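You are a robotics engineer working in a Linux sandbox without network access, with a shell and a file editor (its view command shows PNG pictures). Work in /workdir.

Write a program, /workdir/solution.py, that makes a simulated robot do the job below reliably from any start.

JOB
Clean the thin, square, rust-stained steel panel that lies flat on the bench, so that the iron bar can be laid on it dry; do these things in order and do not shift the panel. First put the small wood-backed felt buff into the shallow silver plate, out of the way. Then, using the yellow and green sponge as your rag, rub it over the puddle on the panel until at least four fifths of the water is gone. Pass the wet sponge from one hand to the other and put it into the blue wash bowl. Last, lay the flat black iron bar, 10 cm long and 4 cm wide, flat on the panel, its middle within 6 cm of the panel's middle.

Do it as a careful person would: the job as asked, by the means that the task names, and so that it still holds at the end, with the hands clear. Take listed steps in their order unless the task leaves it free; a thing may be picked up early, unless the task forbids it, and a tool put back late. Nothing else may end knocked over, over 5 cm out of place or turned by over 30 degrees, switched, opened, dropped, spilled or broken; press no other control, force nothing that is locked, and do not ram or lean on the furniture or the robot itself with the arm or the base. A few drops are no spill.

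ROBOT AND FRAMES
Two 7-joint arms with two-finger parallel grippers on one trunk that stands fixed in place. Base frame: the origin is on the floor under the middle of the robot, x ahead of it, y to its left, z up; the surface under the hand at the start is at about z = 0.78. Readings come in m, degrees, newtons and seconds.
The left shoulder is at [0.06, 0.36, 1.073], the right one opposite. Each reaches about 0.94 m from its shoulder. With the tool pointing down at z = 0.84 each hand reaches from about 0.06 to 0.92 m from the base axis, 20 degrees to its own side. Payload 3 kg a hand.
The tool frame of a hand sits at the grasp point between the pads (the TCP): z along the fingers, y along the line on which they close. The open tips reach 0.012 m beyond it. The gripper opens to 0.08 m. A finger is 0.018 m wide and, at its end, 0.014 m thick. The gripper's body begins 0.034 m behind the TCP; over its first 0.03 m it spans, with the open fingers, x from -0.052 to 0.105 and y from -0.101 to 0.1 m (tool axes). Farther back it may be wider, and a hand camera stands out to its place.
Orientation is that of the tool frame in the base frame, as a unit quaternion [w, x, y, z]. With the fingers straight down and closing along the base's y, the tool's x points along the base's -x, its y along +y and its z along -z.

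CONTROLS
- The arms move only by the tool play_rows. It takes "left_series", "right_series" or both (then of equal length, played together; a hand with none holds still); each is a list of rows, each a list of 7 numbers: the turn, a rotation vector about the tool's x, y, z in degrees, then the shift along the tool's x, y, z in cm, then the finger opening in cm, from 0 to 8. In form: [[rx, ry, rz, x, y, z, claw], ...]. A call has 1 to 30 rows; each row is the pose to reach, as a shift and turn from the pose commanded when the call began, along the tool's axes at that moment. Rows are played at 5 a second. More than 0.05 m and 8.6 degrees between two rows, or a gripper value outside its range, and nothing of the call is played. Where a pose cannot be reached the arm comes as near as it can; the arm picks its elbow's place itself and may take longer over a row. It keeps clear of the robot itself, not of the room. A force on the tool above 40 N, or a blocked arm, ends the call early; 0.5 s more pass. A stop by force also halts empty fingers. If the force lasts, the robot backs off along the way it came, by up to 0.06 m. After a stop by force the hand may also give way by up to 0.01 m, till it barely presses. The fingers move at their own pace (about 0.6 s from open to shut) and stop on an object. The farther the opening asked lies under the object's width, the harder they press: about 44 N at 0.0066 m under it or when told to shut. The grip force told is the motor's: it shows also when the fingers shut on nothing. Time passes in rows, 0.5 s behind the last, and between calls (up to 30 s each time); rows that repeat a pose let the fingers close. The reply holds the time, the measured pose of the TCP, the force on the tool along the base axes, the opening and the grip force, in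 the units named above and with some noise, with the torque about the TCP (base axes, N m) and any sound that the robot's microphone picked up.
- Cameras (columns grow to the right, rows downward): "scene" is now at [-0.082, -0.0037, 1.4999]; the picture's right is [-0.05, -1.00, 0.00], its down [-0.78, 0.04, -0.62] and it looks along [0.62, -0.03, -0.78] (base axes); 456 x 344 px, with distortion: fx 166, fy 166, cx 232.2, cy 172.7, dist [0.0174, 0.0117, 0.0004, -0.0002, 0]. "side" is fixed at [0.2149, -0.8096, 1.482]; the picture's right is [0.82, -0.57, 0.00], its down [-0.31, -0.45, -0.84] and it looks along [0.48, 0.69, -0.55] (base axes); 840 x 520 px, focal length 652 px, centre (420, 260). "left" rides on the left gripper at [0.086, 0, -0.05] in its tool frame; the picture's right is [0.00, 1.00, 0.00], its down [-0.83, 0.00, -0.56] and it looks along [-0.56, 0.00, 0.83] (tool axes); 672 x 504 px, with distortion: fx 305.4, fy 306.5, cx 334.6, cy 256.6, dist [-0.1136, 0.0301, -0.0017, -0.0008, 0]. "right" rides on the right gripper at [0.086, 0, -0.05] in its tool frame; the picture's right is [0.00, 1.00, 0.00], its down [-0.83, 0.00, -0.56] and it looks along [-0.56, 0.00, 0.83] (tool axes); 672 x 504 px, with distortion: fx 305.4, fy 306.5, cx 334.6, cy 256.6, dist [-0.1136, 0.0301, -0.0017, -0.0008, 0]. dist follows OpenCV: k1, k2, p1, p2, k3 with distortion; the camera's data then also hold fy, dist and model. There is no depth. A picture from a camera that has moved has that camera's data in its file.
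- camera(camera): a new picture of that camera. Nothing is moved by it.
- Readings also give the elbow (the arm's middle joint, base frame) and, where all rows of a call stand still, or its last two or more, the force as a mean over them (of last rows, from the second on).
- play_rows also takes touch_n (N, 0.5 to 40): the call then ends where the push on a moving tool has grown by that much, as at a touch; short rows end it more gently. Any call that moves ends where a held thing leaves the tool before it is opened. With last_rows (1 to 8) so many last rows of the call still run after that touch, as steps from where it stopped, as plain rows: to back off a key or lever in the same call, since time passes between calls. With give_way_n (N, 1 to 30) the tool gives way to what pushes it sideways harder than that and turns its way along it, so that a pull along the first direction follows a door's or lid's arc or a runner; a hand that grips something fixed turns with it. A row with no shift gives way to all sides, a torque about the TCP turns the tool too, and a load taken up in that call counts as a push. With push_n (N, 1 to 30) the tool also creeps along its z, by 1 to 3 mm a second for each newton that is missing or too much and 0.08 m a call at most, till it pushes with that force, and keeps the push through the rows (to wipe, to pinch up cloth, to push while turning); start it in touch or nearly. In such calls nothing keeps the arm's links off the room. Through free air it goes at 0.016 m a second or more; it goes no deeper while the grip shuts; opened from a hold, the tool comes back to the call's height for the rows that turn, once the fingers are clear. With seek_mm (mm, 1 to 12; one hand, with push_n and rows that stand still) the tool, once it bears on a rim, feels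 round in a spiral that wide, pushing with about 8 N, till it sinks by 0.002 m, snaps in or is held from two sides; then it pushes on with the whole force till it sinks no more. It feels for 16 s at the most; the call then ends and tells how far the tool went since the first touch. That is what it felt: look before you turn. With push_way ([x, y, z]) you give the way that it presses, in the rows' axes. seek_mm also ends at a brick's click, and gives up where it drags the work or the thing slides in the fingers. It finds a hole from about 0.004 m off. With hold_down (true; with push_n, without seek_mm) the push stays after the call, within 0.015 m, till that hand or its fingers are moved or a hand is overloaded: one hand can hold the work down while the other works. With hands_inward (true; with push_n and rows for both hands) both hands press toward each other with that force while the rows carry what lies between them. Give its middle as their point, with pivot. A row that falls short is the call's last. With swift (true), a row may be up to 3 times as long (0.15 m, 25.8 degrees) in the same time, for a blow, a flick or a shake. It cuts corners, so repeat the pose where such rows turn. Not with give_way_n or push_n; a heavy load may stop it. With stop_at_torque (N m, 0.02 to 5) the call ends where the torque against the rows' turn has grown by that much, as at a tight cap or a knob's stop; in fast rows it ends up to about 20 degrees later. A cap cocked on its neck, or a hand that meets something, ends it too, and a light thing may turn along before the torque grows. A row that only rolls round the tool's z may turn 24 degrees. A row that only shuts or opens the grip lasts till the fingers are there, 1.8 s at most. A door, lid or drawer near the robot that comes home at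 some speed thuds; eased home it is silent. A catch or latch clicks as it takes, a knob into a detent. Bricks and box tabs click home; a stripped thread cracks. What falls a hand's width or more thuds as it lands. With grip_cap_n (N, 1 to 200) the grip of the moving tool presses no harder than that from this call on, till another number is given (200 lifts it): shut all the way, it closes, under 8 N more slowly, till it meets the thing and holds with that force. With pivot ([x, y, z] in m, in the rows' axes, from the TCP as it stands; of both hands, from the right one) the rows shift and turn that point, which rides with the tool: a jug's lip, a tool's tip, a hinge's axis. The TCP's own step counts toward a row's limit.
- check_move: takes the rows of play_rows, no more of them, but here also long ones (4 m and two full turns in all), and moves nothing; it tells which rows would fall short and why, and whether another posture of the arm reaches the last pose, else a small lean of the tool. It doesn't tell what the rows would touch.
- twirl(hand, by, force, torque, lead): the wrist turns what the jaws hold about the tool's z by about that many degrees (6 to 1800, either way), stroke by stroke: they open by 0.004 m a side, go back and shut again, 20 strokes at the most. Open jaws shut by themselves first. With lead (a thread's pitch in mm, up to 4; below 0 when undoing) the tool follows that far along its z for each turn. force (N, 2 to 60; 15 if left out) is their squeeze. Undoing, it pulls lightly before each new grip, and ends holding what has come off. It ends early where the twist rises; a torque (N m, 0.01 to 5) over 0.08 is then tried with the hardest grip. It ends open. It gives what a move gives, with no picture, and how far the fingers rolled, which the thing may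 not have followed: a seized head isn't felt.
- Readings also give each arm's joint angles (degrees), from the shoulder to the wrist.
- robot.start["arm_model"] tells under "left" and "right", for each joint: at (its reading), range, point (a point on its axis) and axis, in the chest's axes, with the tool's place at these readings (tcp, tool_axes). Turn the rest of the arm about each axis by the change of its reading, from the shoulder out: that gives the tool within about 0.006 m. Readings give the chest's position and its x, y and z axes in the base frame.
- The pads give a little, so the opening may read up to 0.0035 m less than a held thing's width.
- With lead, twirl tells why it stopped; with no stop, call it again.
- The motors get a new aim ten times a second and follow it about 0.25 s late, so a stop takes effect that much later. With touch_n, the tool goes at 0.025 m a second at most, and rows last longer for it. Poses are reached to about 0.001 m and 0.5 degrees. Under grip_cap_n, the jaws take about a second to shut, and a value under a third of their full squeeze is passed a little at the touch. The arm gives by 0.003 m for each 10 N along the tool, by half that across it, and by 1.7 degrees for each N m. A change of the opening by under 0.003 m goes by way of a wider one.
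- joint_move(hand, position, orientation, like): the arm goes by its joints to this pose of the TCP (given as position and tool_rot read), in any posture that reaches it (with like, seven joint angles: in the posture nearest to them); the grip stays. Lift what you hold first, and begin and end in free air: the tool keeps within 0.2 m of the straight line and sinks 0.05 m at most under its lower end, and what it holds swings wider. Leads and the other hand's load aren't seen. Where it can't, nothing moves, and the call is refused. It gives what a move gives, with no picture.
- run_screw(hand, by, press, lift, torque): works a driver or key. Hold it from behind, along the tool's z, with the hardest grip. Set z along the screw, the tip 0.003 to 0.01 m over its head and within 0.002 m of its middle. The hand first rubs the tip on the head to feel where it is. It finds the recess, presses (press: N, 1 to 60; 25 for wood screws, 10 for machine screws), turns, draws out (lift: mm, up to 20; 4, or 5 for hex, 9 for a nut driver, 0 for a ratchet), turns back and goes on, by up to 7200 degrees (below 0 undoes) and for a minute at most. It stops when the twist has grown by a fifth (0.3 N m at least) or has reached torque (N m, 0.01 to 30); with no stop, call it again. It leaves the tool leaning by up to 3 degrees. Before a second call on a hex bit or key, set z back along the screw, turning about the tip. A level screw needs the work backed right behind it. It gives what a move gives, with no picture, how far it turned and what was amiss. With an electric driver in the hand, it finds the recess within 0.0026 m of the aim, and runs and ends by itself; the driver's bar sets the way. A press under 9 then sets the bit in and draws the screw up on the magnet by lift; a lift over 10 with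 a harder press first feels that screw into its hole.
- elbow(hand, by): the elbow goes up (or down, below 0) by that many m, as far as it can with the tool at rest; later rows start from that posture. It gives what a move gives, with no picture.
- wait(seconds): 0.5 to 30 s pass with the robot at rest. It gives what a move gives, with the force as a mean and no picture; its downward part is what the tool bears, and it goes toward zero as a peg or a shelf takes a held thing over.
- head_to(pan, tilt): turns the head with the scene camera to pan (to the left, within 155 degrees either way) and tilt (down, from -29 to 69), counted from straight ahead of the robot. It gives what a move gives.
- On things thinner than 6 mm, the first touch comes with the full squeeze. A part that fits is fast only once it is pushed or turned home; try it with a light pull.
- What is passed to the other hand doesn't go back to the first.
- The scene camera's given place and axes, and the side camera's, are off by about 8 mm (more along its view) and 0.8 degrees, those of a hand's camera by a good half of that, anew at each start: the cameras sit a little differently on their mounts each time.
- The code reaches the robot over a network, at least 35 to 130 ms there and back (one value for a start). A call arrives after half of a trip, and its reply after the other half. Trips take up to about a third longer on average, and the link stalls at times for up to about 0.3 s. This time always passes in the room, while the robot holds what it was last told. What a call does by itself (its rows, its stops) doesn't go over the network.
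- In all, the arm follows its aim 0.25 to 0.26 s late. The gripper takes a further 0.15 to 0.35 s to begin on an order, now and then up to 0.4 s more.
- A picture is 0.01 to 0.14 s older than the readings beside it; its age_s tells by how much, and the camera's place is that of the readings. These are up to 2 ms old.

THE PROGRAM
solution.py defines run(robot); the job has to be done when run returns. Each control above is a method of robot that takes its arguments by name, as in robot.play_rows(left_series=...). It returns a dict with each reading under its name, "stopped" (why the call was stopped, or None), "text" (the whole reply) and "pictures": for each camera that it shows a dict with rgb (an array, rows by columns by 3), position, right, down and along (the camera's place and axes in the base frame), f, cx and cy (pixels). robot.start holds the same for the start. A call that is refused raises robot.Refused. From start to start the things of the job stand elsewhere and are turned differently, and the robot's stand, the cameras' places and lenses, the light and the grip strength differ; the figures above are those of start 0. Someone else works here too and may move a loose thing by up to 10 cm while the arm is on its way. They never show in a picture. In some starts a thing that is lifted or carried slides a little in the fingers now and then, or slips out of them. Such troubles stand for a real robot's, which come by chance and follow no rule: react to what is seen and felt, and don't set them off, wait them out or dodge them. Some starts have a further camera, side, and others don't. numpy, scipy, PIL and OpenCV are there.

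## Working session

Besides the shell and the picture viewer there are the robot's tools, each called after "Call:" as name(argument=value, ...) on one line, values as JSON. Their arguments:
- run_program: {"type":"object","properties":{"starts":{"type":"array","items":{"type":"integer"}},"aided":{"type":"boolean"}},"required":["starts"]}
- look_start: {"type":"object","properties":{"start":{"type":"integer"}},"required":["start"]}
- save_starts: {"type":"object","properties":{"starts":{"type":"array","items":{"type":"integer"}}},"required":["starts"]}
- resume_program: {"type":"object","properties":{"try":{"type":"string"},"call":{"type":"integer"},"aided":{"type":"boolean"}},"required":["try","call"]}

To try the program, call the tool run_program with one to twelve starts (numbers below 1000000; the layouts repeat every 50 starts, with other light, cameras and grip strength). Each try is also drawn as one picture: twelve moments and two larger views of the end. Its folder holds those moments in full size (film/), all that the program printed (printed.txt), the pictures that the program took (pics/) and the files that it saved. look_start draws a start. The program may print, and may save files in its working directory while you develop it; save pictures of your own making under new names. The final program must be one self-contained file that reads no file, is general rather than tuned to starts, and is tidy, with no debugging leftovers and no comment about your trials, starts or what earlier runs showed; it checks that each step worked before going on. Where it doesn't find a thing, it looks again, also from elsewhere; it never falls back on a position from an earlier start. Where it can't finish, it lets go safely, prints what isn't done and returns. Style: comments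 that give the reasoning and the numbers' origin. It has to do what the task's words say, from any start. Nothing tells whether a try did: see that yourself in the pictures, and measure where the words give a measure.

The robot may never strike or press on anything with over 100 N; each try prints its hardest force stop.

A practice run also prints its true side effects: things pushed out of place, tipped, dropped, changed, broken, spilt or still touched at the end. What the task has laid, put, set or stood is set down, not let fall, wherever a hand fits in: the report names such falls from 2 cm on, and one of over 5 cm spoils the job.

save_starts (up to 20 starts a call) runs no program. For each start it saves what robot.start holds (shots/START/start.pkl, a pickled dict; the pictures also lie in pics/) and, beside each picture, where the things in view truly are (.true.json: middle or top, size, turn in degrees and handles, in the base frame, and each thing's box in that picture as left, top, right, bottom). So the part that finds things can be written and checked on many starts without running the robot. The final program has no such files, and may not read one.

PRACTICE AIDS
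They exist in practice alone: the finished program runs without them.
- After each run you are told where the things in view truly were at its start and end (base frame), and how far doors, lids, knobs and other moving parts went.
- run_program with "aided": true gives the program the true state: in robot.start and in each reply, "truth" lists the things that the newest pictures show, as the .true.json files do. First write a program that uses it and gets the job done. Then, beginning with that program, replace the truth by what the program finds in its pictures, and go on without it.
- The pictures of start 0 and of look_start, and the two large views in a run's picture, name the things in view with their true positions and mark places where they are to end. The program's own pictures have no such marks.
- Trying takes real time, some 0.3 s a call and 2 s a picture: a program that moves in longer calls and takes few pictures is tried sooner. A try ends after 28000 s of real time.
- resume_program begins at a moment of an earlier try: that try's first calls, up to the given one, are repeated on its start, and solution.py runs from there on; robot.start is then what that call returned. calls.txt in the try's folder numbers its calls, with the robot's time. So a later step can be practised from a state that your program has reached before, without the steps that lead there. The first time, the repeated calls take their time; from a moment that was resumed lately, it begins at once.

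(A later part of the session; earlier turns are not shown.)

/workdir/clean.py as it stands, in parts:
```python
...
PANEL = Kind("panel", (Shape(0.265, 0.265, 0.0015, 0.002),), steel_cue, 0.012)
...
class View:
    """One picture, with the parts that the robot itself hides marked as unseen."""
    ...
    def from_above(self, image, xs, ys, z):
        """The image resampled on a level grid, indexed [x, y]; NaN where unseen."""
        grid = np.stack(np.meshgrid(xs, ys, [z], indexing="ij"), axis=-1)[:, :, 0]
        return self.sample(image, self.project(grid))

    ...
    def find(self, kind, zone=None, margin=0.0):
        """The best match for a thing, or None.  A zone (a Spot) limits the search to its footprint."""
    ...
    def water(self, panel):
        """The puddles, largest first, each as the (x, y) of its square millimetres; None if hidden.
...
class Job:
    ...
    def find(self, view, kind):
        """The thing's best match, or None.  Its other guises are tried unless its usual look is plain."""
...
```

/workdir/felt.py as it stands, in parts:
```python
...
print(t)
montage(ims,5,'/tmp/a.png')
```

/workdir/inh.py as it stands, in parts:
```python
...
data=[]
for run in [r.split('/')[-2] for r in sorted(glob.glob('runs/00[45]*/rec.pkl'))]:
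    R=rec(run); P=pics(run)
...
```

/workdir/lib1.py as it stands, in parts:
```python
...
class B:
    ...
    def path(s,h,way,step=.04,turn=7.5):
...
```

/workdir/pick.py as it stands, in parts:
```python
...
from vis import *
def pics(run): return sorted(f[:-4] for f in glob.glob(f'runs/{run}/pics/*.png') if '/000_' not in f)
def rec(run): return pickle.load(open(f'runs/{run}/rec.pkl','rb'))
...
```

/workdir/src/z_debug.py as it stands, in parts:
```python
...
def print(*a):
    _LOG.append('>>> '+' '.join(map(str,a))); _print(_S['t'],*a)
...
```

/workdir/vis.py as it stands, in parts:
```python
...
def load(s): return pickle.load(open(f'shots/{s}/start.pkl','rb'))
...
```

Call:
run_program(starts=[8,14,18,19,51,57,63,67], aided=true)

```text
start 8: the program ran to its end; ended at 237 s after 106 calls; force stops 0; side effects: none; picture: runs/008_start8/film.png
truly, at the start (base frame, m): felt buff middle [0.7, -0.07, 0.798], turned -90.0 degrees; silver offering plate middle [0.724, 0.308, 0.788], turned 85.0 degrees; sponge middle [0.493, 0.285, 0.796]; wash bowl middle [0.628, -0.315, 0.825], turned 108.0 degrees; flat iron bar middle [0.429, -0.296, 0.787], turned -31.0 degrees; steel heat plate middle [0.62, 0.0, 0.781], turned -90.0 degrees; silver crown middle [0.951, -0.395, 0.875], turned -87.0 degrees; finished hollow crown middle [0.93, 0.41, 0.841], turned -90.0 degrees; tracing punch middle [0.966, -0.315, 0.851], turned -67.0 degrees; scale tare button middle [0.644, 0.585, 0.799], slid to -0.0 (shut 0.0, open 0.002); doming punch middle [0.85, -0.517, 0.785], turned -69.0 degrees
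truly, at the end (base frame, m): felt buff middle [0.722, 0.31, 0.802], turned -30.0 degrees; silver offering plate middle [0.724, 0.308, 0.788], turned 85.0 degrees; sponge middle [0.622, -0.314, 0.812]; wash bowl middle [0.628, -0.315, 0.825], turned 108.0 degrees; flat iron bar middle [0.619, 0.001, 0.788], turned -30.0 degrees; steel heat plate middle [0.62, 0.0, 0.781], turned -90.0 degrees
truly, parts that move: scale tare button slides from 0 (shut) to 2 (open) mm: -0 at the start, -0 to -0 on the way, -0 at the end; middle left upper drawer slides from 0 (shut) to 340 (open) mm: 0 at the start, 0 to 0 on the way, 0 at the end; middle left lower drawer slides from 0 (shut) to 340 (open) mm: 0 at the start, 0 to 0 on the way, 0 at the end; far left upper drawer slides from 0 (shut) to 340 (open) mm: 0 at the start, 0 to 0 on the way, 0 at the end; far left lower drawer slides from 0 (shut) to 340 (open) mm: 0 at the start, 0 to 0 on the way, 0 at the end; middle right upper drawer slides from 0 (shut) to 340 (open) mm: 0 at the start, 0 to 0 on the way, 0 at the end
38.9 done: put the buff into the plate
70.3 water on the panel: 27.0 of 27.0 cm2
101.1 water on the panel: 0.0 of 27.0 cm2
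101.1 done: wipe up the puddle
132.6 done: pass the sponge to the other hand
149.6 done: put the sponge into the bowl
234.1 done: lay the bar on the panel
234.1 done: see that buff and sponge are still in place

start 14: the program ran to its end; ended at 202 s after 93 calls; force stops 0; side effects: none; picture: runs/008_start14/film.png
truly, at the start (base frame, m): felt buff middle [0.568, -0.089, 0.798], turned -175.0 degrees; silver offering plate middle [0.701, 0.317, 0.788], turned 23.0 degrees; sponge middle [0.48, 0.259, 0.796]; wash bowl middle [0.63, -0.469, 0.825], turned -57.0 degrees; flat iron bar middle [0.442, -0.219, 0.787], turned -21.0 degrees; steel heat plate middle [0.631, -0.003, 0.781], turned -175.0 degrees; silver crown middle [0.951, -0.395, 0.875], turned -87.0 degrees; tracing punch middle [0.966, -0.315, 0.851], turned -67.0 degrees
truly, at the end (base frame, m): felt buff middle [0.697, 0.316, 0.802], turned 180.0 degrees; silver offering plate middle [0.701, 0.317, 0.788], turned 23.0 degrees; sponge middle [0.63, -0.468, 0.811]; wash bowl middle [0.63, -0.469, 0.825], turned -57.0 degrees; flat iron bar middle [0.63, 0.003, 0.788], turned -30.0 degrees; steel heat plate middle [0.631, -0.003, 0.781], turned -175.0 degrees
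truly, parts that move: middle left upper drawer slides from 0 (shut) to 340 (open) mm: 0 at the start, 0 to 0 on the way, 0 at the end; middle left lower drawer slides from 0 (shut) to 340 (open) mm: 0 at the start, 0 to 0 on the way, 0 at the end; far left upper drawer slides from 0 (shut) to 340 (open) mm: 0 at the start, 0 to 0 on the way, 0 at the end; far left lower drawer slides from 0 (shut) to 340 (open) mm: 0 at the start, 0 to 0 on the way, 0 at the end; scale tare button slides from 0 (shut) to 2 (open) mm: -0 at the start, -0 to -0 on the way, -0 at the end
38.4 done: put the buff into the plate
74.9 water on the panel: 20.2 of 20.2 cm2
105.3 water on the panel: 0.0 of 20.2 cm2
105.3 done: wipe up the puddle
137.3 done: pass the sponge to the other hand
153.6 done: put the sponge into the bowl
198.3 done: lay the bar on the panel
198.3 done: see that buff and sponge are still in place

start 18: the program ran to its end; ended at 207 s after 93 calls; force stops 0; side effects: none; picture: runs/008_start18/film.png
truly, at the start (base frame, m): felt buff middle [0.75, -0.07, 0.798], turned -90.0 degrees; silver offering plate middle [0.766, 0.429, 0.788], turned 113.0 degrees; sponge middle [0.457, 0.401, 0.796]; wash bowl middle [0.746, -0.319, 0.825], turned 100.0 degrees; flat iron bar middle [0.454, -0.404, 0.787], turned -7.0 degrees; steel heat plate middle [0.67, 0.0, 0.781], turned -90.0 degrees
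truly, at the end (base frame, m): felt buff middle [0.766, 0.425, 0.802], turned -90.0 degrees; silver offering plate middle [0.766, 0.429, 0.788], turned 113.0 degrees; sponge middle [0.739, -0.323, 0.811]; wash bowl middle [0.746, -0.319, 0.825], turned 100.0 degrees; flat iron bar middle [0.663, -0.007, 0.788], turned -30.0 degrees; steel heat plate middle [0.67, 0.0, 0.781], turned -90.0 degrees
truly, parts that move: middle left upper drawer slides from 0 (shut) to 340 (open) mm: 0 at the start, 0 to 0 on the way, 0 at the end; middle left lower drawer slides from 0 (shut) to 340 (open) mm: 0 at the start, 0 to 0 on the way, 0 at the end; scale tare button slides from 0 (shut) to 2 (open) mm: -0 at the start, -0 to -0 on the way, -0 at the end; far left upper drawer slides from 0 (shut) to 340 (open) mm: 0 at the start, 0 to 0 on the way, 0 at the end; far left lower drawer slides from 0 (shut) to 340 (open) mm: 0 at the start, 0 to 0 on the way, 0 at the end; middle right upper drawer slides from 0 (shut) to 340 (open) mm: 0 at the start, 0 to 0 on the way, 0 at the end; middle right lower drawer slides from 0 (shut) to 340 (open) mm: 0 at the start, 0 to 0 on the way, 0 at the end
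39.9 done: put the buff into the plate
73.5 water on the panel: 22.0 of 22.0 cm2
104.4 water on the panel: 0.0 of 22.0 cm2
104.4 done: wipe up the puddle
136.1 done: pass the sponge to the other hand
153.1 done: put the sponge into the bowl
202.2 done: lay the bar on the panel
202.2 done: see that buff and sponge are still in place

start 19: the program ran to its end; ended at 193 s after 92 calls; force stops 0; side effects: none; picture: runs/008_start19/film.png
truly, at the start (base frame, m): felt buff middle [0.7, -0.07, 0.798], turned -90.0 degrees; silver offering plate middle [0.751, 0.241, 0.788], turned -90.0 degrees; sponge middle [0.509, 0.393, 0.796]; wash bowl middle [0.627, -0.398, 0.825], turned 140.0 degrees; flat iron bar middle [0.445, -0.166, 0.787], turned -172.0 degrees; steel heat plate middle [0.62, 0.0, 0.781], turned -90.0 degrees
truly, at the end (base frame, m): felt buff middle [0.745, 0.237, 0.802], turned -15.0 degrees; silver offering plate middle [0.751, 0.241, 0.788], turned -90.0 degrees; sponge middle [0.627, -0.399, 0.812]; wash bowl middle [0.627, -0.398, 0.825], turned 140.0 degrees; flat iron bar middle [0.615, -0.004, 0.788], turned 150.0 degrees; steel heat plate middle [0.62, 0.0, 0.781], turned -90.0 degrees
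truly, parts that move: middle left upper drawer slides from 0 (shut) to 340 (open) mm: 0 at the start, 0 to 0 on the way, 0 at the end; middle left lower drawer slides from 0 (shut) to 340 (open) mm: 0 at the start, 0 to 0 on the way, 0 at the end; scale tare button slides from 0 (shut) to 2 (open) mm: -0 at the start, -0 to -0 on the way, -0 at the end; far left upper drawer slides from 0 (shut) to 340 (open) mm: 0 at the start, 0 to 0 on the way, 0 at the end; far left lower drawer slides from 0 (shut) to 340 (open) mm: 0 at the start, 0 to 0 on the way, 0 at the end
36.4 done: put the buff into the plate
68.2 water on the panel: 22.5 of 22.5 cm2
98.5 water on the panel: 0.0 of 22.5 cm2
98.5 done: wipe up the puddle
129.3 done: pass the sponge to the other hand
145.5 done: put the sponge into the bowl
188.9 done: lay the bar on the panel
188.9 done: see that buff and sponge are still in place

start 51: the program ran to its end; ended at 202 s after 94 calls; force stops 0; side effects: none; picture: runs/008_start51/film.png
truly, at the start (base frame, m): felt buff middle [0.7, -0.07, 0.798], turned -90.0 degrees; silver offering plate middle [0.612, 0.275, 0.788], turned -97.0 degrees; sponge middle [0.452, 0.301, 0.796]; wash bowl middle [0.645, -0.412, 0.825], turned 15.0 degrees; flat iron bar middle [0.444, -0.458, 0.787], turned -15.0 degrees; steel heat plate middle [0.62, 0.0, 0.781], turned -90.0 degrees; finished hollow crown middle [0.93, 0.41, 0.841], turned -90.0 degrees
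truly, at the end (base frame, m): felt buff middle [0.612, 0.276, 0.802], turned -45.0 degrees; silver offering plate middle [0.612, 0.275, 0.788], turned -97.0 degrees; sponge middle [0.641, -0.415, 0.811]; wash bowl middle [0.645, -0.412, 0.825], turned 15.0 degrees; flat iron bar middle [0.614, -0.001, 0.788], turned 105.0 degrees; steel heat plate middle [0.62, 0.0, 0.781], turned -90.0 degrees
truly, parts that move: middle left upper drawer slides from 0 (shut) to 340 (open) mm: 0 at the start, 0 to 0 on the way, 0 at the end; middle left lower drawer slides from 0 (shut) to 340 (open) mm: 0 at the start, 0 to 0 on the way, 0 at the end; far left upper drawer slides from 0 (shut) to 340 (open) mm: 0 at the start, 0 to 0 on the way, 0 at the end; far left lower drawer slides from 0 (shut) to 340 (open) mm: 0 at the start, 0 to 0 on the way, 0 at the end; scale tare button slides from 0 (shut) to 2 (open) mm: -0 at the start, -0 to -0 on the way, -0 at the end; middle right upper drawer slides from 0 (shut) to 340 (open) mm: 0 at the start, 0 to 0 on the way, 0 at the end; middle right lower drawer slides from 0 (shut) to 340 (open) mm: 0 at the start, 0 to 0 on the way, 0 at the end
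37.6 done: put the buff into the plate
68.5 water on the panel: 26.2 of 26.2 cm2
99.0 water on the panel: 0.0 of 26.2 cm2
99.0 done: wipe up the puddle
131.2 done: pass the sponge to the other hand
147.5 done: put the sponge into the bowl
198.6 done: lay the bar on the panel
198.6 done: see that buff and sponge are still in place

start 57: the program ran to its end; ended at 195 s after 92 calls; force stops 0; side effects: none; picture: runs/008_start57/film.png
truly, at the start (base frame, m): felt buff middle [0.7, -0.02, 0.798], turned -90.0 degrees; silver offering plate middle [0.651, 0.323, 0.788], turned -85.0 degrees; sponge middle [0.426, 0.387, 0.796]; wash bowl middle [0.611, -0.332, 0.825], turned -171.0 degrees; flat iron bar middle [0.545, -0.136, 0.787], turned -13.0 degrees; steel heat plate middle [0.62, 0.05, 0.781], turned -90.0 degrees
truly, at the end (base frame, m): felt buff middle [0.644, 0.321, 0.802], turned -30.0 degrees; silver offering plate middle [0.651, 0.323, 0.788], turned -85.0 degrees; sponge middle [0.604, -0.332, 0.812]; wash bowl middle [0.611, -0.332, 0.825], turned -171.0 degrees; flat iron bar middle [0.62, 0.05, 0.788], turned -15.0 degrees; steel heat plate middle [0.62, 0.05, 0.781], turned -90.0 degrees
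truly, parts that move: middle left upper drawer slides from 0 (shut) to 340 (open) mm: 0 at the start, 0 to 0 on the way, 0 at the end; middle left lower drawer slides from 0 (shut) to 340 (open) mm: 0 at the start, 0 to 0 on the way, 0 at the end; far left upper drawer slides from 0 (shut) to 340 (open) mm: 0 at the start, 0 to 0 on the way, 0 at the end; far left lower drawer slides from 0 (shut) to 340 (open) mm: 0 at the start, 0 to 0 on the way, 0 at the end; scale tare button slides from 0 (shut) to 2 (open) mm: -0 at the start, -0 to -0 on the way, -0 at the end
37.0 done: put the buff into the plate
67.9 water on the panel: 22.5 of 22.5 cm2
98.8 water on the panel: 0.0 of 22.5 cm2
98.8 done: wipe up the puddle
129.8 done: pass the sponge to the other hand
146.6 done: put the sponge into the bowl
190.9 done: lay the bar on the panel
190.9 done: see that buff and sponge are still in place

start 63: the program ran to its end; ended at 236 s after 107 calls; force stops 0; side effects: none; picture: runs/008_start63/film.png
truly, at the start (base frame, m): felt buff middle [0.7, -0.12, 0.798], turned -90.0 degrees; silver offering plate middle [0.667, 0.202, 0.788], turned -1.0 degrees; sponge middle [0.434, 0.218, 0.796]; wash bowl middle [0.696, -0.312, 0.825], turned 172.0 degrees; flat iron bar middle [0.484, -0.294, 0.787], turned -164.0 degrees; steel heat plate middle [0.62, -0.05, 0.781], turned -90.0 degrees
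truly, at the end (base frame, m): felt buff middle [0.668, 0.199, 0.802], turned -46.0 degrees; silver offering plate middle [0.667, 0.202, 0.788], turned -1.0 degrees; sponge middle [0.688, -0.318, 0.811]; wash bowl middle [0.696, -0.312, 0.825], turned 172.0 degrees; flat iron bar middle [0.617, -0.057, 0.788], turned 150.0 degrees; steel heat plate middle [0.62, -0.05, 0.781], turned -90.0 degrees
truly, parts that move: middle left upper drawer slides from 0 (shut) to 340 (open) mm: 0 at the start, 0 to 0 on the way, 0 at the end; middle left lower drawer slides from 0 (shut) to 340 (open) mm: 0 at the start, 0 to 0 on the way, 0 at the end; far left upper drawer slides from 0 (shut) to 340 (open) mm: 0 at the start, 0 to 0 on the way, 0 at the end; far left lower drawer slides from 0 (shut) to 340 (open) mm: 0 at the start, 0 to 0 on the way, 0 at the end; scale tare button slides from 0 (shut) to 2 (open) mm: -0 at the start, -0 to -0 on the way, -0 at the end; middle right upper drawer slides from 0 (shut) to 340 (open) mm: 0 at the start, 0 to 0 on the way, 0 at the end
37.8 done: put the buff into the plate
68.3 water on the panel: 26.1 of 26.1 cm2
98.2 water on the panel: 0.0 of 26.1 cm2
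98.2 done: wipe up the puddle
131.5 done: pass the sponge to the other hand
149.0 done: put the sponge into the bowl
230.7 done: lay the bar on the panel
230.7 done: see that buff and sponge are still in place

start 67: the program ran to its end; ended at 196 s after 94 calls; force stops 0; side effects: none; picture: runs/008_start67/film.png
truly, at the start (base frame, m): felt buff middle [0.532, 0.035, 0.798], turned 88.0 degrees; silver offering plate middle [0.761, 0.214, 0.788], turned 78.0 degrees; sponge middle [0.498, 0.215, 0.796]; wash bowl middle [0.651, -0.348, 0.825], turned -82.0 degrees; flat iron bar middle [0.444, -0.396, 0.787], turned 147.0 degrees; steel heat plate middle [0.609, -0.038, 0.781], turned 88.0 degrees; silver crown middle [0.951, -0.445, 0.875], turned -87.0 degrees; scale tare button middle [0.644, 0.535, 0.799], slid to -0.0 (shut 0.0, open 0.002)
truly, at the end (base frame, m): felt buff middle [0.758, 0.216, 0.802], turned 180.0 degrees; silver offering plate middle [0.761, 0.214, 0.788], turned 78.0 degrees; sponge middle [0.653, -0.349, 0.811]; wash bowl middle [0.651, -0.348, 0.825], turned -82.0 degrees; flat iron bar middle [0.614, -0.031, 0.788], turned 135.0 degrees; steel heat plate middle [0.609, -0.038, 0.781], turned 88.0 degrees
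truly, parts that move: scale tare button slides from 0 (shut) to 2 (open) mm: -0 at the start, -0 to -0 on the way, -0 at the end; middle left upper drawer slides from 0 (shut) to 340 (open) mm: 0 at the start, 0 to 0 on the way, 0 at the end; middle left lower drawer slides from 0 (shut) to 340 (open) mm: 0 at the start, 0 to 0 on the way, 0 at the end; far left upper drawer slides from 0 (shut) to 340 (open) mm: 0 at the start, 0 to 0 on the way, 0 at the end; far left lower drawer slides from 0 (shut) to 340 (open) mm: 0 at the start, 0 to 0 on the way, 0 at the end; middle right upper drawer slides from 0 (shut) to 340 (open) mm: 0 at the start, 0 to 0 on the way, 0 at the end
36.8 done: put the buff into the plate
67.8 water on the panel: 23.9 of 23.9 cm2
98.1 water on the panel: 0.0 of 23.9 cm2
98.1 done: wipe up the puddle
128.6 done: pass the sponge to the other hand
145.6 done: put the sponge into the bowl
193.0 done: lay the bar on the panel
193.0 done: see that buff and sponge are still in place
```

```bash
cd /workdir && for s in 8 63; do echo == $s; sed -n '/done: put the sponge/,$p' runs/008_start$s/log.txt | grep -v "see#.*\(panel\|buff\|plate\|sponge\)" | cut -c1-200 | head -42; done
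```

```text
== 8
>>> done: put the sponge into the bowl
154.4 right n13 [] [0.3796, -0.2994, 1.1992] F[0.6, -0.3, 0.9] w0.0799 g0.1 j[12, -42, -1, 138, -1, 84, 12] e[-0.09, -0.4, 1.36]  
   see#16 left bar none
   see#17 right bowl [ 0.63  -0.307  0.825] yaw 0 sc 0.98 sh0 bowl d 0.54 ERR [2. 8.]
   see#17 right bar [ 0.431 -0.292  0.787] yaw 59 sc 1.00 sh0 iron d 0.48 ERR [2. 4.]
   check every row is in reach
168.4 right n12 [] [0.4702, -0.229, 0.9302] F[0.7, -0.4, -0.1] w0.0799 g0.1 j[-1, -9, 21, 155, -14, 27, 62] e[0.09, -0.33, 1.4]  
   see#18 right bowl [ 0.64  -0.316  0.825] yaw 0 sc 0.85 sh0 bowl d 0.32 ERR [12. -1.]
   see#18 right bar [ 0.43  -0.293  0.787] yaw 60 sc 0.81 sh0 iron d 0.21 ERR [1. 3.]
   see#18 right bar [ 0.431 -0.293  0.787] yaw 61 sc 1.00 sh0 shaded_iron d 0.21 ERR [2. 3.]
171.2 right n2 [] [0.4702, -0.2291, 0.9303] F[0.8, -0.5, -0.6] w0.0 g23.8 j[-1, -9, 21, 155, -14, 27, 62] e[0.09, -0.33, 1.4]  
177.4 right n28 [('touch_n', 3)] [0.4704, -0.2292, 0.8054] F[0.3, 0.5, 0.5] w0.0 g23.4 j[1, 15, 11, 149, -58, 13, 98] e[0.22, -0.34, 1.36]  
178.8 right n4 [('touch_n', 3)] [0.4691, -0.2283, 0.7979] F[-0.4, -0.2, 0.5] w0.0 g23.4 j[2, 17, 9, 148, -62, 12, 103] e[0.23, -0.34, 1.35]  
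183.2 right n19 [('touch_n', 14)] [0.4213, -0.3074, 0.7985] F[-0.3, 0.6, 0.6] w0.0 g23.2 j[-1, 12, 0, 157, -78, 6, 107] e[0.2, -0.36, 1.37]  
185.2 right n7 [] [0.4211, -0.3064, 0.9292] F[0.5, 0.1, -1.0] w0.0 g23.3 j[6, -20, 4, 167, -15, 25, 54] e[0.03, -0.36, 1.4]  
187.0 right n2 [] [0.4212, -0.3064, 0.9292] F[0.9, 0.3, 0.1] w0.0801 g0.0 j[6, -20, 4, 167, -15, 25, 54] e[0.03, -0.36, 1.4]  
190.0 right n12 [] [0.3799, -0.3007, 1.2] F[0.8, 0.0, 0.1] w0.0801 g0.0 j[20, -43, -7, 138, -5, 85, 16] e[-0.08, -0.42, 1.36]  
   see#19 left bar none
   see#20 right bowl [ 0.63  -0.307  0.825] yaw 0 sc 0.98 sh0 bowl d 0.54 ERR [2. 8.]
   see#20 right bar [ 0.39  -0.357  0.787] yaw 59 sc 1.00 sh0 iron d 0.48 ERR [2. 4.]
   check every row is in reach
200.4 right n14 [] [0.389, -0.358, 0.9304] F[0.2, 0.2, -0.8] w0.0801 g0.1 j[28, -28, -33, 166, -23, 40, -42] e[0.01, -0.44, 1.38]  
   see#21 right bowl [ 0.63  -0.306  0.825] yaw 0 sc 0.73 sh0 bowl d 0.35 ERR [2. 9.]
   see#21 right bar [ 0.384 -0.361  0.787] yaw 61 sc 0.91 sh0 iron d 0.21 ERR [-4.  0.]
   see#21 right bar [ 0.383 -0.362  0.787] yaw 240 sc 0.96 sh0 shaded_iron d 0.21 ERR [-5. -1.]
203.2 right n6 [] [0.3831, -0.3625, 0.8305] F[0.8, -0.9, 0.0] w0.0801 g0.0 j[38, -4, -41, 169, -12, 14, -52] e[0.13, -0.38, 1.39]  
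   see#22 right bar [ 0.382 -0.365  0.787] yaw 61 sc 0.60 sh0 iron d 0.13 ERR [-6. -4.]
   see#22 right bar [ 0.384 -0.359  0.787] yaw 58 sc 0.94 sh0 shaded_iron d 0.13 ERR [-4.  2.]
205.4 right n3 [] [0.3842, -0.3593, 0.8183] F[-0.6, -0.5, -0.6] w0.0801 g0.1 j[42, 1, -40, 169, 4, 10, -61] e[0.14, -0.36, 1.39]  
207.6 right n8 [('touch_n', 3)] [0.383, -0.3597, 0.7939] F[-0.5, -0.2, -0.6] w0.0801 g0.0 j[33, 8, -25, 167, 30, 7, -79] e[0.18, -0.32, 1.37]  
209.6 right n3 [] [0.383, -0.3595, 0.7944] F[-1.7, 1.1, 1.5] w0.0417 g29.9 j[34, 8, -25, 167, 30, 7, -79] e[0.18, -0.32, 1.38]  
211.2 right n5 [] [0.3828, -0.3597, 0.8397] F[0.3, 0.4, -4.8] w0.0417 g29.9 j[41, -7, -46, 169, -18, 16, -46] e[0.11, -0.39, 1.4]  
   check every row is in reach
213.3 right n7 [] [0.3829, -0.3598, 0.9302] F[0.9, 0.2, -3.6] w0.0417 g29.2 j[33, -31, -39, 167, -29, 42, -37] e[-0.0, -0.46, 1.38]  
218.5 right n23 [] [0.6187, -0.0003, 0.9286] F[-0.8, -0.1, -4.3] w0.0417 g30.1 j[54, 31, -25, 99, 16, 53, -37] e[0.22, -0.19, 1.3]  
220.5 right n7 [] [0.6178, 0.0004, 0.8396] F[0.5, -0.2, -4.7] w0.0417 g29.1 j[53, 40, -23, 100, 20, 44, -40] e[0.24, -0.17, 1.27]  
221.8 right n3 [] [0.6177, -0.0003, 0.8314] F[0.9, 0.2, -4.4] w0.0417 g30.1 j[53, 40, -22, 100, 21, 43, -40] e[0.25, -0.17, 1.26]  
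225.1 right n17 [('touch_n', 8)] [0.6185, 0.0002, 0.7963] F[-0.5, -0.6, -3.9] w0.0417 g30.0 j[51, 45, -20, 99, 22, 41, -40] e[0.25, -0.16, 1.24] stopped in row 14 (right hand): the force on the tool c
226.5 right n2 [] [0.6186, 0.0003, 0.7963] F[-0.3, -0.3, -0.5] w0.0669 g0.0 j[51, 45, -20, 99, 22, 41, -40] e[0.25, -0.16, 1.24]  
228.5 right n7 [] [0.619, 0.0002, 0.9305] F[0.0, 0.6, -0.3] w0.0669 g0.0 j[53, 31, -24, 99, 15, 54, -36] e[0.22, -0.2, 1.31]  
229.9 right n2 [] [0.619, 0.0002, 0.9305] F[-0.6, -0.8, -0.3] w0.0798 g0.1 j[53, 31, -24, 99, 15, 54, -36] e[0.22, -0.2, 1.31]  
234.1 right n18 [] [0.3798, -0.3011, 1.1988] F[0.5, 0.4, -0.4] w0.0798 g0.0 j[43, -47, -22, 138, -16, 87, 28] e[-0.05, -0.51, 1.35]  
== 63
>>> done: put the sponge into the bowl
154.3 right n15 [] [0.3801, -0.2994, 1.1999] F[0.6, 0.2, 0.1] w0.0795 g0.1 j[15, -43, -3, 138, -2, 84, 13] e[-0.09, -0.4, 1.36]  
   see#16 left bowl [ 0.699 -0.303  0.825] yaw 0 sc 0.80 sh0 bowl d 0.84 ERR [3. 9.]
   see#16 left bar [ 0.491 -0.284  0.787] yaw 107 sc 0.77 sh0 iron d 0.77 ERR [ 7. 10.]
   see#16 left bar [ 0.49  -0.281  0.787] yaw 107 sc 0.77 sh0 shaded_iron d 0.77 ERR [ 6. 13.]
   see#17 right bowl [ 0.694 -0.313  0.825] yaw 0 sc 0.98 sh0 bowl d 0.58 ERR [-2. -1.]
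   see#17 right bar [ 0.484 -0.3    0.787] yaw 107 sc 1.00 sh0 iron d 0.50 ERR [-0. -6.]
   check every row is in reach
170.3 right n13 [] [0.5046, -0.3713, 0.9294] F[0.3, 0.4, 0.2] w0.0795 g0.0 j[19, -7, -22, 155, 4, 21, -23] e[0.1, -0.38, 1.4]  
   see#18 right bowl [ 0.699 -0.313  0.825] yaw 0 sc 0.84 sh0 bowl d 0.33 ERR [ 3. -1.]
   see#18 right bar [ 0.485 -0.302  0.787] yaw 106 sc 0.96 sh0 iron d 0.21 ERR [ 1. -8.]
172.4 right n2 [] [0.5046, -0.3713, 0.9295] F[0.1, -0.3, 0.0] w0.0 g15.7 j[19, -7, -22, 155, 4, 21, -22] e[0.1, -0.38, 1.4]  
178.6 right n28 [('touch_n', 3)] [0.5046, -0.3705, 0.805] F[-0.2, 0.9, -0.1] w0.0 g15.5 j[11, 17, -4, 149, 54, 4, -63] e[0.23, -0.33, 1.35]  
180.0 right n4 [('touch_n', 3)] [0.505, -0.3712, 0.7985] F[-0.2, 0.5, 0.0] w0.0 g15.4 j[9, 18, -2, 148, 56, 3, -65] e[0.24, -0.33, 1.35]  
184.3 right n19 [('touch_n', 14)] [0.4796, -0.2824, 0.7987] F[-0.6, -1.1, 1.5] w0.0 g15.7 j[22, 17, -1, 151, 55, -1, -51] e[0.22, -0.3, 1.35]  
186.3 right n7 [] [0.4798, -0.2842, 0.9294] F[-1.1, -0.5, 0.9] w0.0 g15.1 j[42, -12, -35, 158, -13, 20, 3] e[0.09, -0.39, 1.4]  
187.9 right n2 [] [0.4799, -0.2841, 0.9294] F[0.6, 0.7, 0.4] w0.0799 g0.0 j[42, -12, -35, 158, -13, 20, 3] e[0.09, -0.39, 1.4]  
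190.9 right n12 [] [0.3798, -0.3001, 1.1998] F[0.4, 0.4, -0.1] w0.0799 g0.0 j[34, -45, -16, 138, -11, 86, 23] e[-0.06, -0.47, 1.35]  
   see#19 left bowl [ 0.699 -0.302  0.825] yaw 0 sc 0.80 sh0 bowl d 0.84 ERR [ 3. 10.]
   see#19 left bar [ 0.469 -0.212  0.787] yaw 107 sc 1.00 sh0 iron d 0.71 ERR [6. 9.]
   see#20 right bowl [ 0.694 -0.315  0.825] yaw 0 sc 0.98 sh0 bowl d 0.58 ERR [-2. -3.]
   see#20 right bar [ 0.462 -0.228  0.787] yaw 106 sc 0.99 sh0 iron d 0.50 ERR [-1. -7.]
   check every row is in reach
203.4 right n24 [] [0.4636, -0.2289, 0.93] F[1.2, -0.8, -0.1] w0.0799 g0.0 j[71, -12, -55, 150, -16, 38, -76] e[0.12, -0.4, 1.39]  
   see#21 right bar [ 0.467 -0.225  0.787] yaw 107 sc 0.98 sh0 iron d 0.21 ERR [ 4. -4.]
205.6 right n6 [] [0.468, -0.2252, 0.8319] F[-0.7, 0.1, 0.2] w0.0799 g0.0 j[71, 15, -47, 150, 29, 23, -109] e[0.16, -0.25, 1.36]  
   see#22 right bar none
   see#22 right bar [ 0.465 -0.221  0.787] yaw 107 sc 0.98 sh0 shaded_iron d 0.13 ERR [2. 0.]
207.5 right n3 [] [0.4645, -0.2221, 0.8174] F[-0.5, 0.2, 1.1] w0.0799 g0.0 j[68, 17, -43, 149, 33, 22, -112] e[0.17, -0.24, 1.36]  
209.5 right n7 [('touch_n', 3)] [0.4644, -0.2197, 0.795] F[-0.4, -0.5, 0.1] w0.0799 g0.0 j[63, 21, -36, 148, 40, 19, -117] e[0.18, -0.22, 1.34]  
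211.5 right n3 [] [0.4641, -0.2197, 0.7949] F[-0.8, 0.1, 0.5] w0.042 g21.8 j[63, 21, -36, 148, 40, 19, -116] e[0.18, -0.22, 1.34]  
213.0 right n5 [] [0.4642, -0.2204, 0.8394] F[0.3, -0.2, -5.3] w0.042 g21.9 j[75, 13, -51, 150, 26, 24, -106] e[0.16, -0.26, 1.37]  
   check every row is in reach
215.3 right n8 [] [0.5034, -0.1036, 0.8403] F[-0.2, -0.1, -4.0] w0.042 g21.4 j[79, 26, -46, 133, 35, 33, -78] e[0.16, -0.19, 1.33]  
217.5 right n8 [] [0.6169, -0.0559, 0.8401] F[-0.2, 0.6, -4.5] w0.042 g22.1 j[69, 44, -44, 106, 41, 48, -56] e[0.21, -0.14, 1.26]  
218.7 right n3 [] [0.6165, -0.0566, 0.8302] F[-0.2, 0.1, -4.9] w0.042 g21.4 j[68, 44, -43, 106, 41, 46, -56] e[0.21, -0.14, 1.25]  
221.7 right n16 [('touch_n', 8)] [0.6169, -0.0562, 0.7964] F[-0.3, -0.2, -2.7] w0.042 g21.9 j[66, 48, -40, 105, 43, 44, -57] e[0.22, -0.13, 1.24] stopped in row 12 (right hand): the force on the tool 
223.1 right n2 [] [0.6169, -0.0562, 0.7965] F[0.0, -0.2, 0.0] w0.0668 g0.1 j[66, 48, -40, 105, 43, 44, -57] e[0.22, -0.13, 1.24]  
225.0 right n7 [] [0.6164, -0.0569, 0.9305] F[0.5, 0.5, 0.1] w0.0668 g0.1 j[73, 35, -50, 106, 32, 54, -51] e[0.19, -0.17, 1.3]  
226.4 right n2 [] [0.6164, -0.0569, 0.9305] F[-0.4, 0.1, -0.2] w0.0799 g0.0 j[73, 35, -50, 106, 32, 54, -51] e[0.19, -0.17, 1.3]  
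230.7 right n17 [] [0.38, -0.3006, 1.1983] F[0.5, -0.8, -0.8] w0.0799 g0.2 j[59, -53, -32, 137, -25, 92, 38] e[-0.01, -0.56, 1.32]  
233.0 JOINT right [0.3797, -0.3, 1.1982] j[2, -43, 6, 138, 4, 84, 6] None
```

View /workdir/runs/008_start63/film.png

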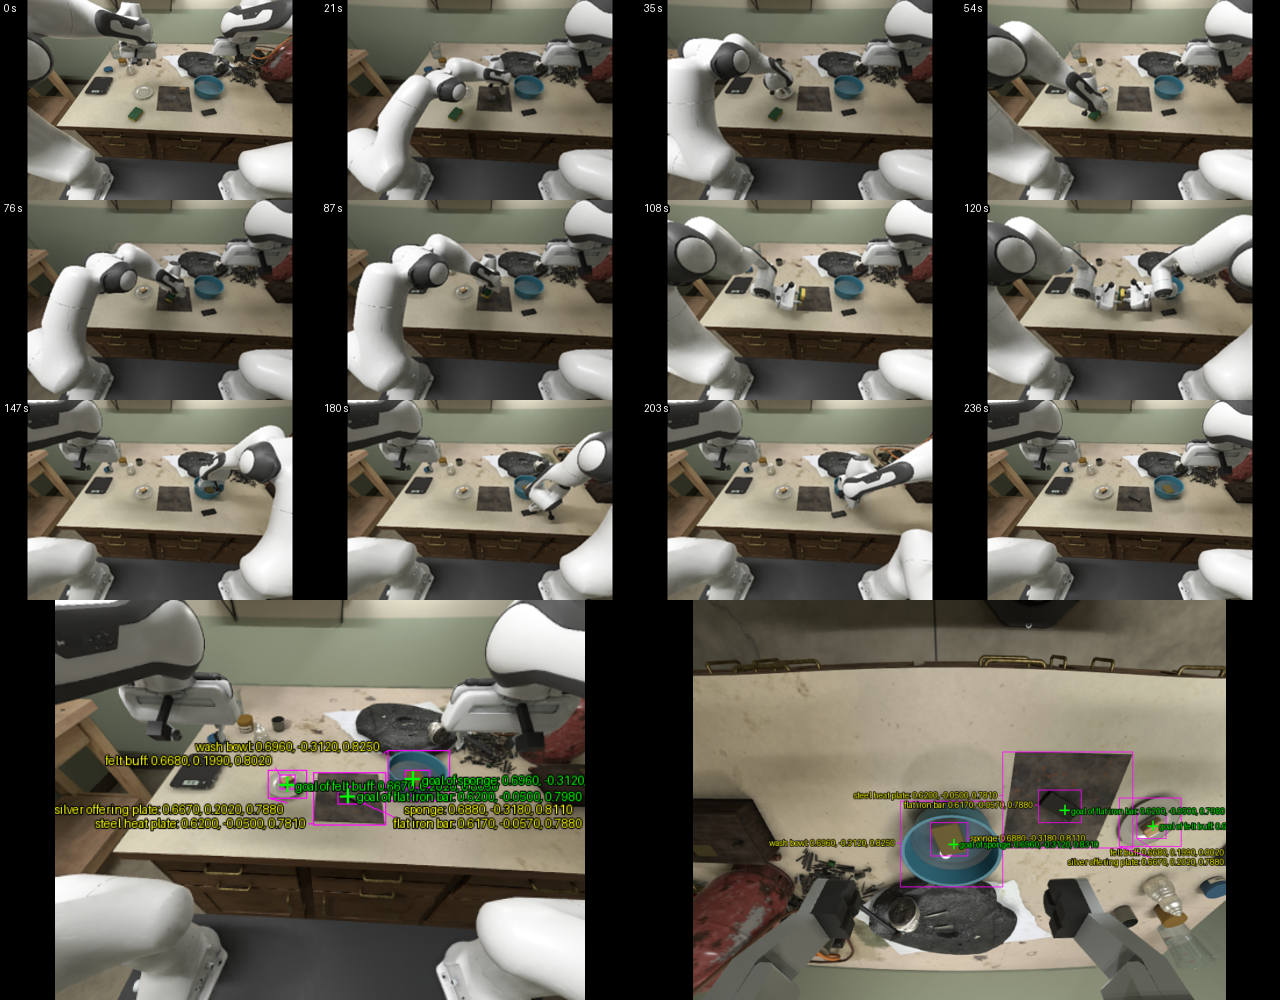

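```bash
cd /workdir && python3 - <<'E'
import glob,re,numpy as np,collections
R=collections.defaultdict(list)
for f in glob.glob('runs/00[5678]*/log.txt'):
    for l in open(f):
        m=re.match(r'\s+see#\d+ (\w+) (\w+) .* sc ([\d.]+) sh\d (\w+) d ([\d.]+) ERR \[\s*(-?[\d.]+)\s+(-?[\d.]+)',l)
        if m and m[2]=='bowl' and float(m[3])>=.8:
            d=float(m[5]); R[(m[1],'<.28' if d<.28 else '<.45' if d<.45 else '<.65' if d<.65 else 'far', float(m[3])>=.9)].append(np.hypot(float(m[6]),float(m[7])))
for k in sorted(R): print(k,len(R[k]),np.round(np.percentile(R[k],[50,90,100])))
E
grep -h "trouble" runs/00[78]*/log.txt | sort | uniq -c; for f in runs/00[78]*/log.txt; do grep inhand $f; done
```

```text
('left', '<.45', False) 1 [6. 6. 6.]
('left', '<.65', False) 1 [10. 10. 10.]
('left', '<.65', True) 2 [ 8. 10. 10.]
('left', 'far', False) 8 [14. 19. 19.]
('right', '<.28', False) 16 [4. 8. 8.]
('right', '<.28', True) 16 [ 4.  9. 12.]
('right', '<.45', False) 3 [ 4. 10. 12.]
('right', '<.65', False) 22 [10. 13. 13.]
('right', '<.65', True) 89 [ 6. 14. 20.]
      1 >>> trouble: the bar is not in the right hand
      3 >>> trouble: the buff is not in the left hand
      6 >>> trouble: the left hand cannot get there
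      1 >>> trouble: the sponge is not in the left hand
      1 >>> trouble: the sponge is not in the right hand
   inhand nominal [ 8. -0.  6.] 0 fit [ 7. -0.  6.] -6 true [1. 0. 7.]
   inhand nominal [8. 0. 6.] 0 fit [8. 0. 6.] -1 true [10. -0.  7.]
   inhand nominal [ 8.  0. 38.] 0 fit [10.  0. 42.] -5 true [ 7. -3. 38.]
   inhand nominal [ 8. -0.  6.] 0 fit [ 6. -0. 11.] 0 true [2. 0. 8.]
   inhand nominal [ 8. -0.  6.] 0 fit [ 9. -0. 10.] -2 true [13. -1.  8.]
   inhand nominal [8. 0. 6.] 0 fit [ 6.  0. 10.] 0 true [ 7. -0.  7.]
   inhand nominal [8. 0. 6.] 0 fit [12.  0.  2.] -4 true [14. -0.  7.]
   inhand nominal [8. 0. 6.] 0 fit [6. 0. 4.] -2 true [13. -0.  8.]
   inhand nominal [ 8. -0.  6.] 0 fit [ 7. -0.  6.] 1 true [4. 0. 4.]
   inhand nominal [ 8. -0.  6.] 0 fit [ 7. -0. 10.] 0 true [ 7. -0.  7.]
   inhand nominal [ 8. -0.  6.] 0 fit [ 8. -0.  6.] 0 true [8. 0. 7.]
   inhand nominal [8. 0. 6.] 0 fit [ 4.  0. 14.] -15 true [11. -0.  7.]
   inhand nominal [ 8. -0.  6.] 0 fit [ 8. -0. 12.] 0 true [ 7. -0.  9.]
   inhand nominal [8. 0. 6.] 0 fit [ 7.  0. 11.] -2 true [ 8. -1.  7.]
```

```bash
cd /workdir && cat > /tmp/w.py <<'E'
import sys,glob,json,pickle; sys.path.insert(0,'/workdir')
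from clean import *
from PIL import Image
tiles=[]
for run in sorted(glob.glob('runs/008*')):
    fs=sorted(f[:-4] for f in glob.glob(run+'/pics/*.png') if '/000_' not in f)
    rec=pickle.load(open(run+'/rec.pkl','rb'))
    rest=[i for i,r in enumerate(rec) if r['cam']=='right' and 'panel' in r['asked'] and 'plate' in r['asked']]
    out=[]; row=[]
    for i in (rest[1],rest[-2]):
        p=json.load(open(fs[i]+'.json')); p['rgb']=np.array(Image.open(fs[i]+'.png').convert('RGB'))
        v=View(p,rec[i]['hidden']); pn=v.find(PANEL); w=v.water(pn)
        out.append((i,None if w is None else sum(map(len,w))/100))
        s=np.arange(-.15,.15,.00125)
        row.append(np.nan_to_num(v.from_above(p['rgb'].astype(np.float32),pn.middle[0]+s,pn.middle[1]+s,pn.top)))
    tiles.append(np.vstack(row)); print(run,out)
Image.fromarray(np.clip(np.hstack(tiles)*1.8,0,255).astype(np.uint8)).save('/tmp/a.png')
E
python3 /tmp/w.py
```

```text
runs/008_start14 [(7, 21.38), (17, 0.0)]
runs/008_start18 [(7, 21.99), (17, 0.0)]
runs/008_start19 [(7, 27.37), (17, 0.0)]
runs/008_start51 [(7, 26.69), (17, 0.0)]
runs/008_start57 [(7, 27.94), (17, 0.0)]
runs/008_start63 [(7, 26.51), (20, 0.0)]
runs/008_start67 [(7, 24.73), (17, 0.0)]
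runs/008_start8 [(7, 28.6), (20, 0.0)]
```

View /tmp/a.png

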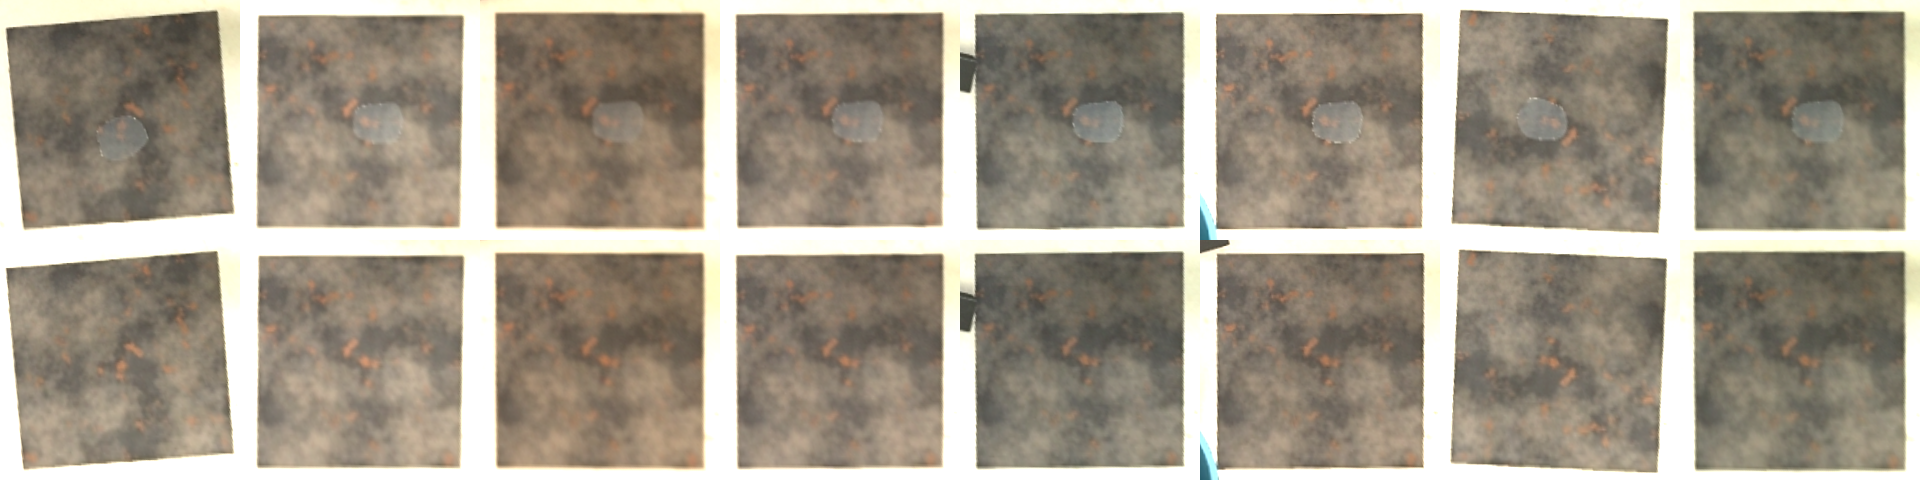

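```bash
cd /workdir && python3 - <<'E'
import pickle
r=pickle.load(open('runs/008_start19/rec.pkl','rb'))
print(list(r[-1]['truth'])); print(r[7]['truth']['steel heat plate']); print(r[-1]['truth']['steel heat plate']); print(r[-1]['truth']['sponge'])
E
sed -n '/water on the panel: 22/,/done: put the sponge/p' runs/008_start19/log.txt | cut -c1-190; awk 'length>120' clean.py | wc -l; awk '{print length}' clean.py | sort -n | tail -3
```

```text
['felt buff', 'silver offering plate', 'sponge', 'wash bowl', 'flat iron bar', 'steel heat plate', 'middle left upper drawer', 'tracing punch', 'silver crown', 'broad punch', 'middle left lower drawer', 'silver offcut', 'finished hollow crown', 'scale tare button', 'far left upper drawer', 'punch pot', 'scale', 'scrap tin lid', 'scrap tin', 'far left lower drawer', 'doming punch', 'round punch', 'stub punch', 'green plastic cap', 'liner punch']
{'name': 'steel heat plate', 'centre': [0.62, 0.0, 0.781], 'size': [0.26, 0.27, 0.002], 'yaw': -90.0, 'tilt': 0, 'foot_top_z': [0.78, 0.781]}
{'name': 'steel heat plate', 'centre': [0.62, 0.0, 0.781], 'size': [0.26, 0.27, 0.002], 'yaw': -90.0, 'tilt': 0, 'foot_top_z': [0.78, 0.781]}
{'name': 'sponge', 'centre': [0.627, -0.399, 0.812], 'corners': [[0.672, -0.429, 0.825], [0.672, -0.369, 0.799], [0.582, -0.369, 0.825], [0.583, -0.429, 0.825]], 'top_z': 0.828}
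>>> water on the panel: 22.5 of 22.5 cm2
   check every row is in reach
72.6 left n18 [] [0.6256, 0.0189, 0.8329] F[-0.4, 0.2, 0.0] w0.0425 g6.8 j[41, 38, -11, 101, 11, 42, -20] e[0.27, 0.2, 1.28]  
75.8 left n14 [('touch_n', 2)] [0.6244, 0.0198, 0.8015] F[-0.3, -0.1, 0.7] w0.0425 g6.8 j[41, 41, -10, 101, 11, 39, -21] e[0.27, 0.2, 1.25] stopped in row 13 (left hand): the force on the to
81.9 left n28 [('push_n', 3)] [0.602, 0.0111, 0.7998] F[-2.1, -0.8, 2.7] w0.0425 g6.9 j[41, 39, -9, 105, 10, 36, -19] e[0.27, 0.19, 1.26]  
85.9 left n17 [('push_n', 3)] [0.6377, 0.0475, 0.7998] F[-0.7, -1.2, 2.9] w0.0425 g6.6 j[36, 41, -8, 102, 9, 38, -23] e[0.28, 0.21, 1.26]  
87.4 left n5 [] [0.6385, 0.0468, 0.8441] F[0.2, 0.3, -0.3] w0.0425 g6.5 j[36, 36, -9, 102, 8, 42, -22] e[0.27, 0.22, 1.28]  
   check every row is in reach
91.8 left n17 [] [0.4747, 0.3156, 0.8481] F[0.2, -0.3, 0.6] w0.0425 g5.9 j[23, 5, -16, 153, 4, 22, -41] e[0.17, 0.34, 1.38]  
95.0 right n13 [] [0.5467, -0.0802, 1.0401] F[0.0, 0.4, 0.4] w0.08 g0.1 j[12, 4, 18, 118, -2, 58, 31] e[0.15, -0.32, 1.38]  
   see#11 right panel [ 0.617 -0.     0.781] yaw 0 sc 0.99 sh0 steel d 0.36 ERR [-3. -0.]
98.5 right n13 [] [0.379, -0.3024, 1.2] F[0.4, -0.1, -0.4] w0.08 g0.0 j[7, -43, 2, 138, 2, 85, 8] e[-0.09, -0.37, 1.36]  
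>>> water on the panel: 0.0 of 22.5 cm2
>>> done: wipe up the puddle
100.5 left n7 [] [0.4742, 0.3151, 0.9391] F[-0.1, -0.2, -0.2] w0.0425 g6.5 j[22, -10, -16, 152, -5, 38, -35] e[0.09, 0.37, 1.4]  
104.7 left n18 [] [0.4679, 0.1816, 0.9395] F[-0.2, 0.6, 0.4] w0.0425 g7.0 j[31, -5, -17, 149, 60, 42, -11] e[0.12, 0.35, 1.4]  
108.8 left n18 [] [0.46, 0.05, 0.9399] F[-0.6, -0.1, 0.0] w0.0424 g6.8 j[36, 11, -18, 144, 104, 73, 27] e[0.19, 0.3, 1.37]  
114.6 right n26 [] [0.4607, -0.0671, 0.996] F[0.7, 0.1, -0.1] w0.08 g0.1 j[19, 1, -2, 146, 97, 71, 34] e[0.14, -0.33, 1.39]  
   inhand nominal [ 8. -0.  6.] 0 fit [ 7. -0.  6.] 1 true [4. 0. 4.]
116.9 right n5 [] [0.461, -0.0032, 0.9805] F[0.0, 0.0, -0.2] w0.08 g0.0 j[23, 7, 3, 141, 105, 66, 32] e[0.17, -0.31, 1.38]  
118.9 right n7 [('touch_n', 4)] [0.4595, 0.0303, 0.9734] F[-0.2, -0.1, -0.4] w0.08 g0.1 j[25, 10, 5, 138, 109, 63, 31] e[0.18, -0.29, 1.37]  
120.4 right n3 [] [0.4597, 0.0299, 0.9739] F[1.1, -0.5, 0.3] w0.0425 g4.1 j[25, 9, 5, 138, 109, 62, 31] e[0.18, -0.3, 1.37] stopped in row 2 (right hand): the held thing left the tool; the c
121.8 left n2 [] [0.4599, 0.0499, 0.9401] F[0.4, 0.6, 0.1] w0.08 g0.0 j[36, 11, -18, 144, 104, 73, 27] e[0.19, 0.3, 1.37]  
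123.6 left n6 [] [0.4579, 0.1487, 0.9605] F[0.2, -0.9, 0.5] w0.08 g0.2 j[28, 4, -24, 148, 89, 78, 28] e[0.16, 0.34, 1.38]  
129.3 left n26 [] [0.3813, 0.2988, 1.2015] F[0.7, 0.2, 0.2] w0.08 g0.0 j[18, -42, -5, 138, -3, 85, 14] e[-0.08, 0.41, 1.36]  
>>> done: pass the sponge to the other hand
   check every row is in reach
135.2 right n26 [] [0.6029, -0.3953, 1.0002] F[-0.1, 0.1, -0.3] w0.0427 g4.5 j[8, 4, -11, 124, 1, 52, -4] e[0.17, -0.36, 1.38]  
   see#14 right bowl [ 0.626 -0.4    0.825] yaw 0 sc 0.83 sh0 bowl d 0.25 ERR [-1. -2.]
137.2 right n6 [] [0.6016, -0.401, 0.929] F[1.1, 1.0, 0.4] w0.0427 g4.4 j[7, 11, -11, 128, 3, 41, -6] e[0.2, -0.36, 1.37]  
141.9 right n21 [('touch_n', 3)] [0.6017, -0.3989, 0.8424] F[0.5, 0.0, -0.5] w0.0427 g5.0 j[5, 21, -9, 129, 6, 30, -9] e[0.25, -0.36, 1.34]  
143.3 right n2 [] [0.6016, -0.3986, 0.8425] F[0.6, 0.4, 0.4] w0.0797 g0.0 j[5, 21, -9, 129, 7, 31, -9] e[0.25, -0.36, 1.34]  
145.5 right n8 [] [0.6007, -0.3993, 1.0] F[0.9, 0.3, -0.7] w0.0797 g0.1 j[6, 4, -11, 125, 0, 51, -4] e[0.16, -0.36, 1.38]  
   see#15 right bowl [ 0.626 -0.398  0.825] yaw 0 sc 1.00 sh0 bowl d 0.25 ERR [-1. -0.]
   see#15 right sponge [ 0.639 -0.4    0.796] yaw 0 sc 0.81 sh0 sponge d 0.28 ERR [11. -1.]
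   see#15 right sponge [ 0.626 -0.4    0.812] yaw 179 sc 1.00 sh0 soaked_sponge d 0.26 ERR [-2. -1.]
>>> done: put the sponge into the bowl
0
112
116
116
```

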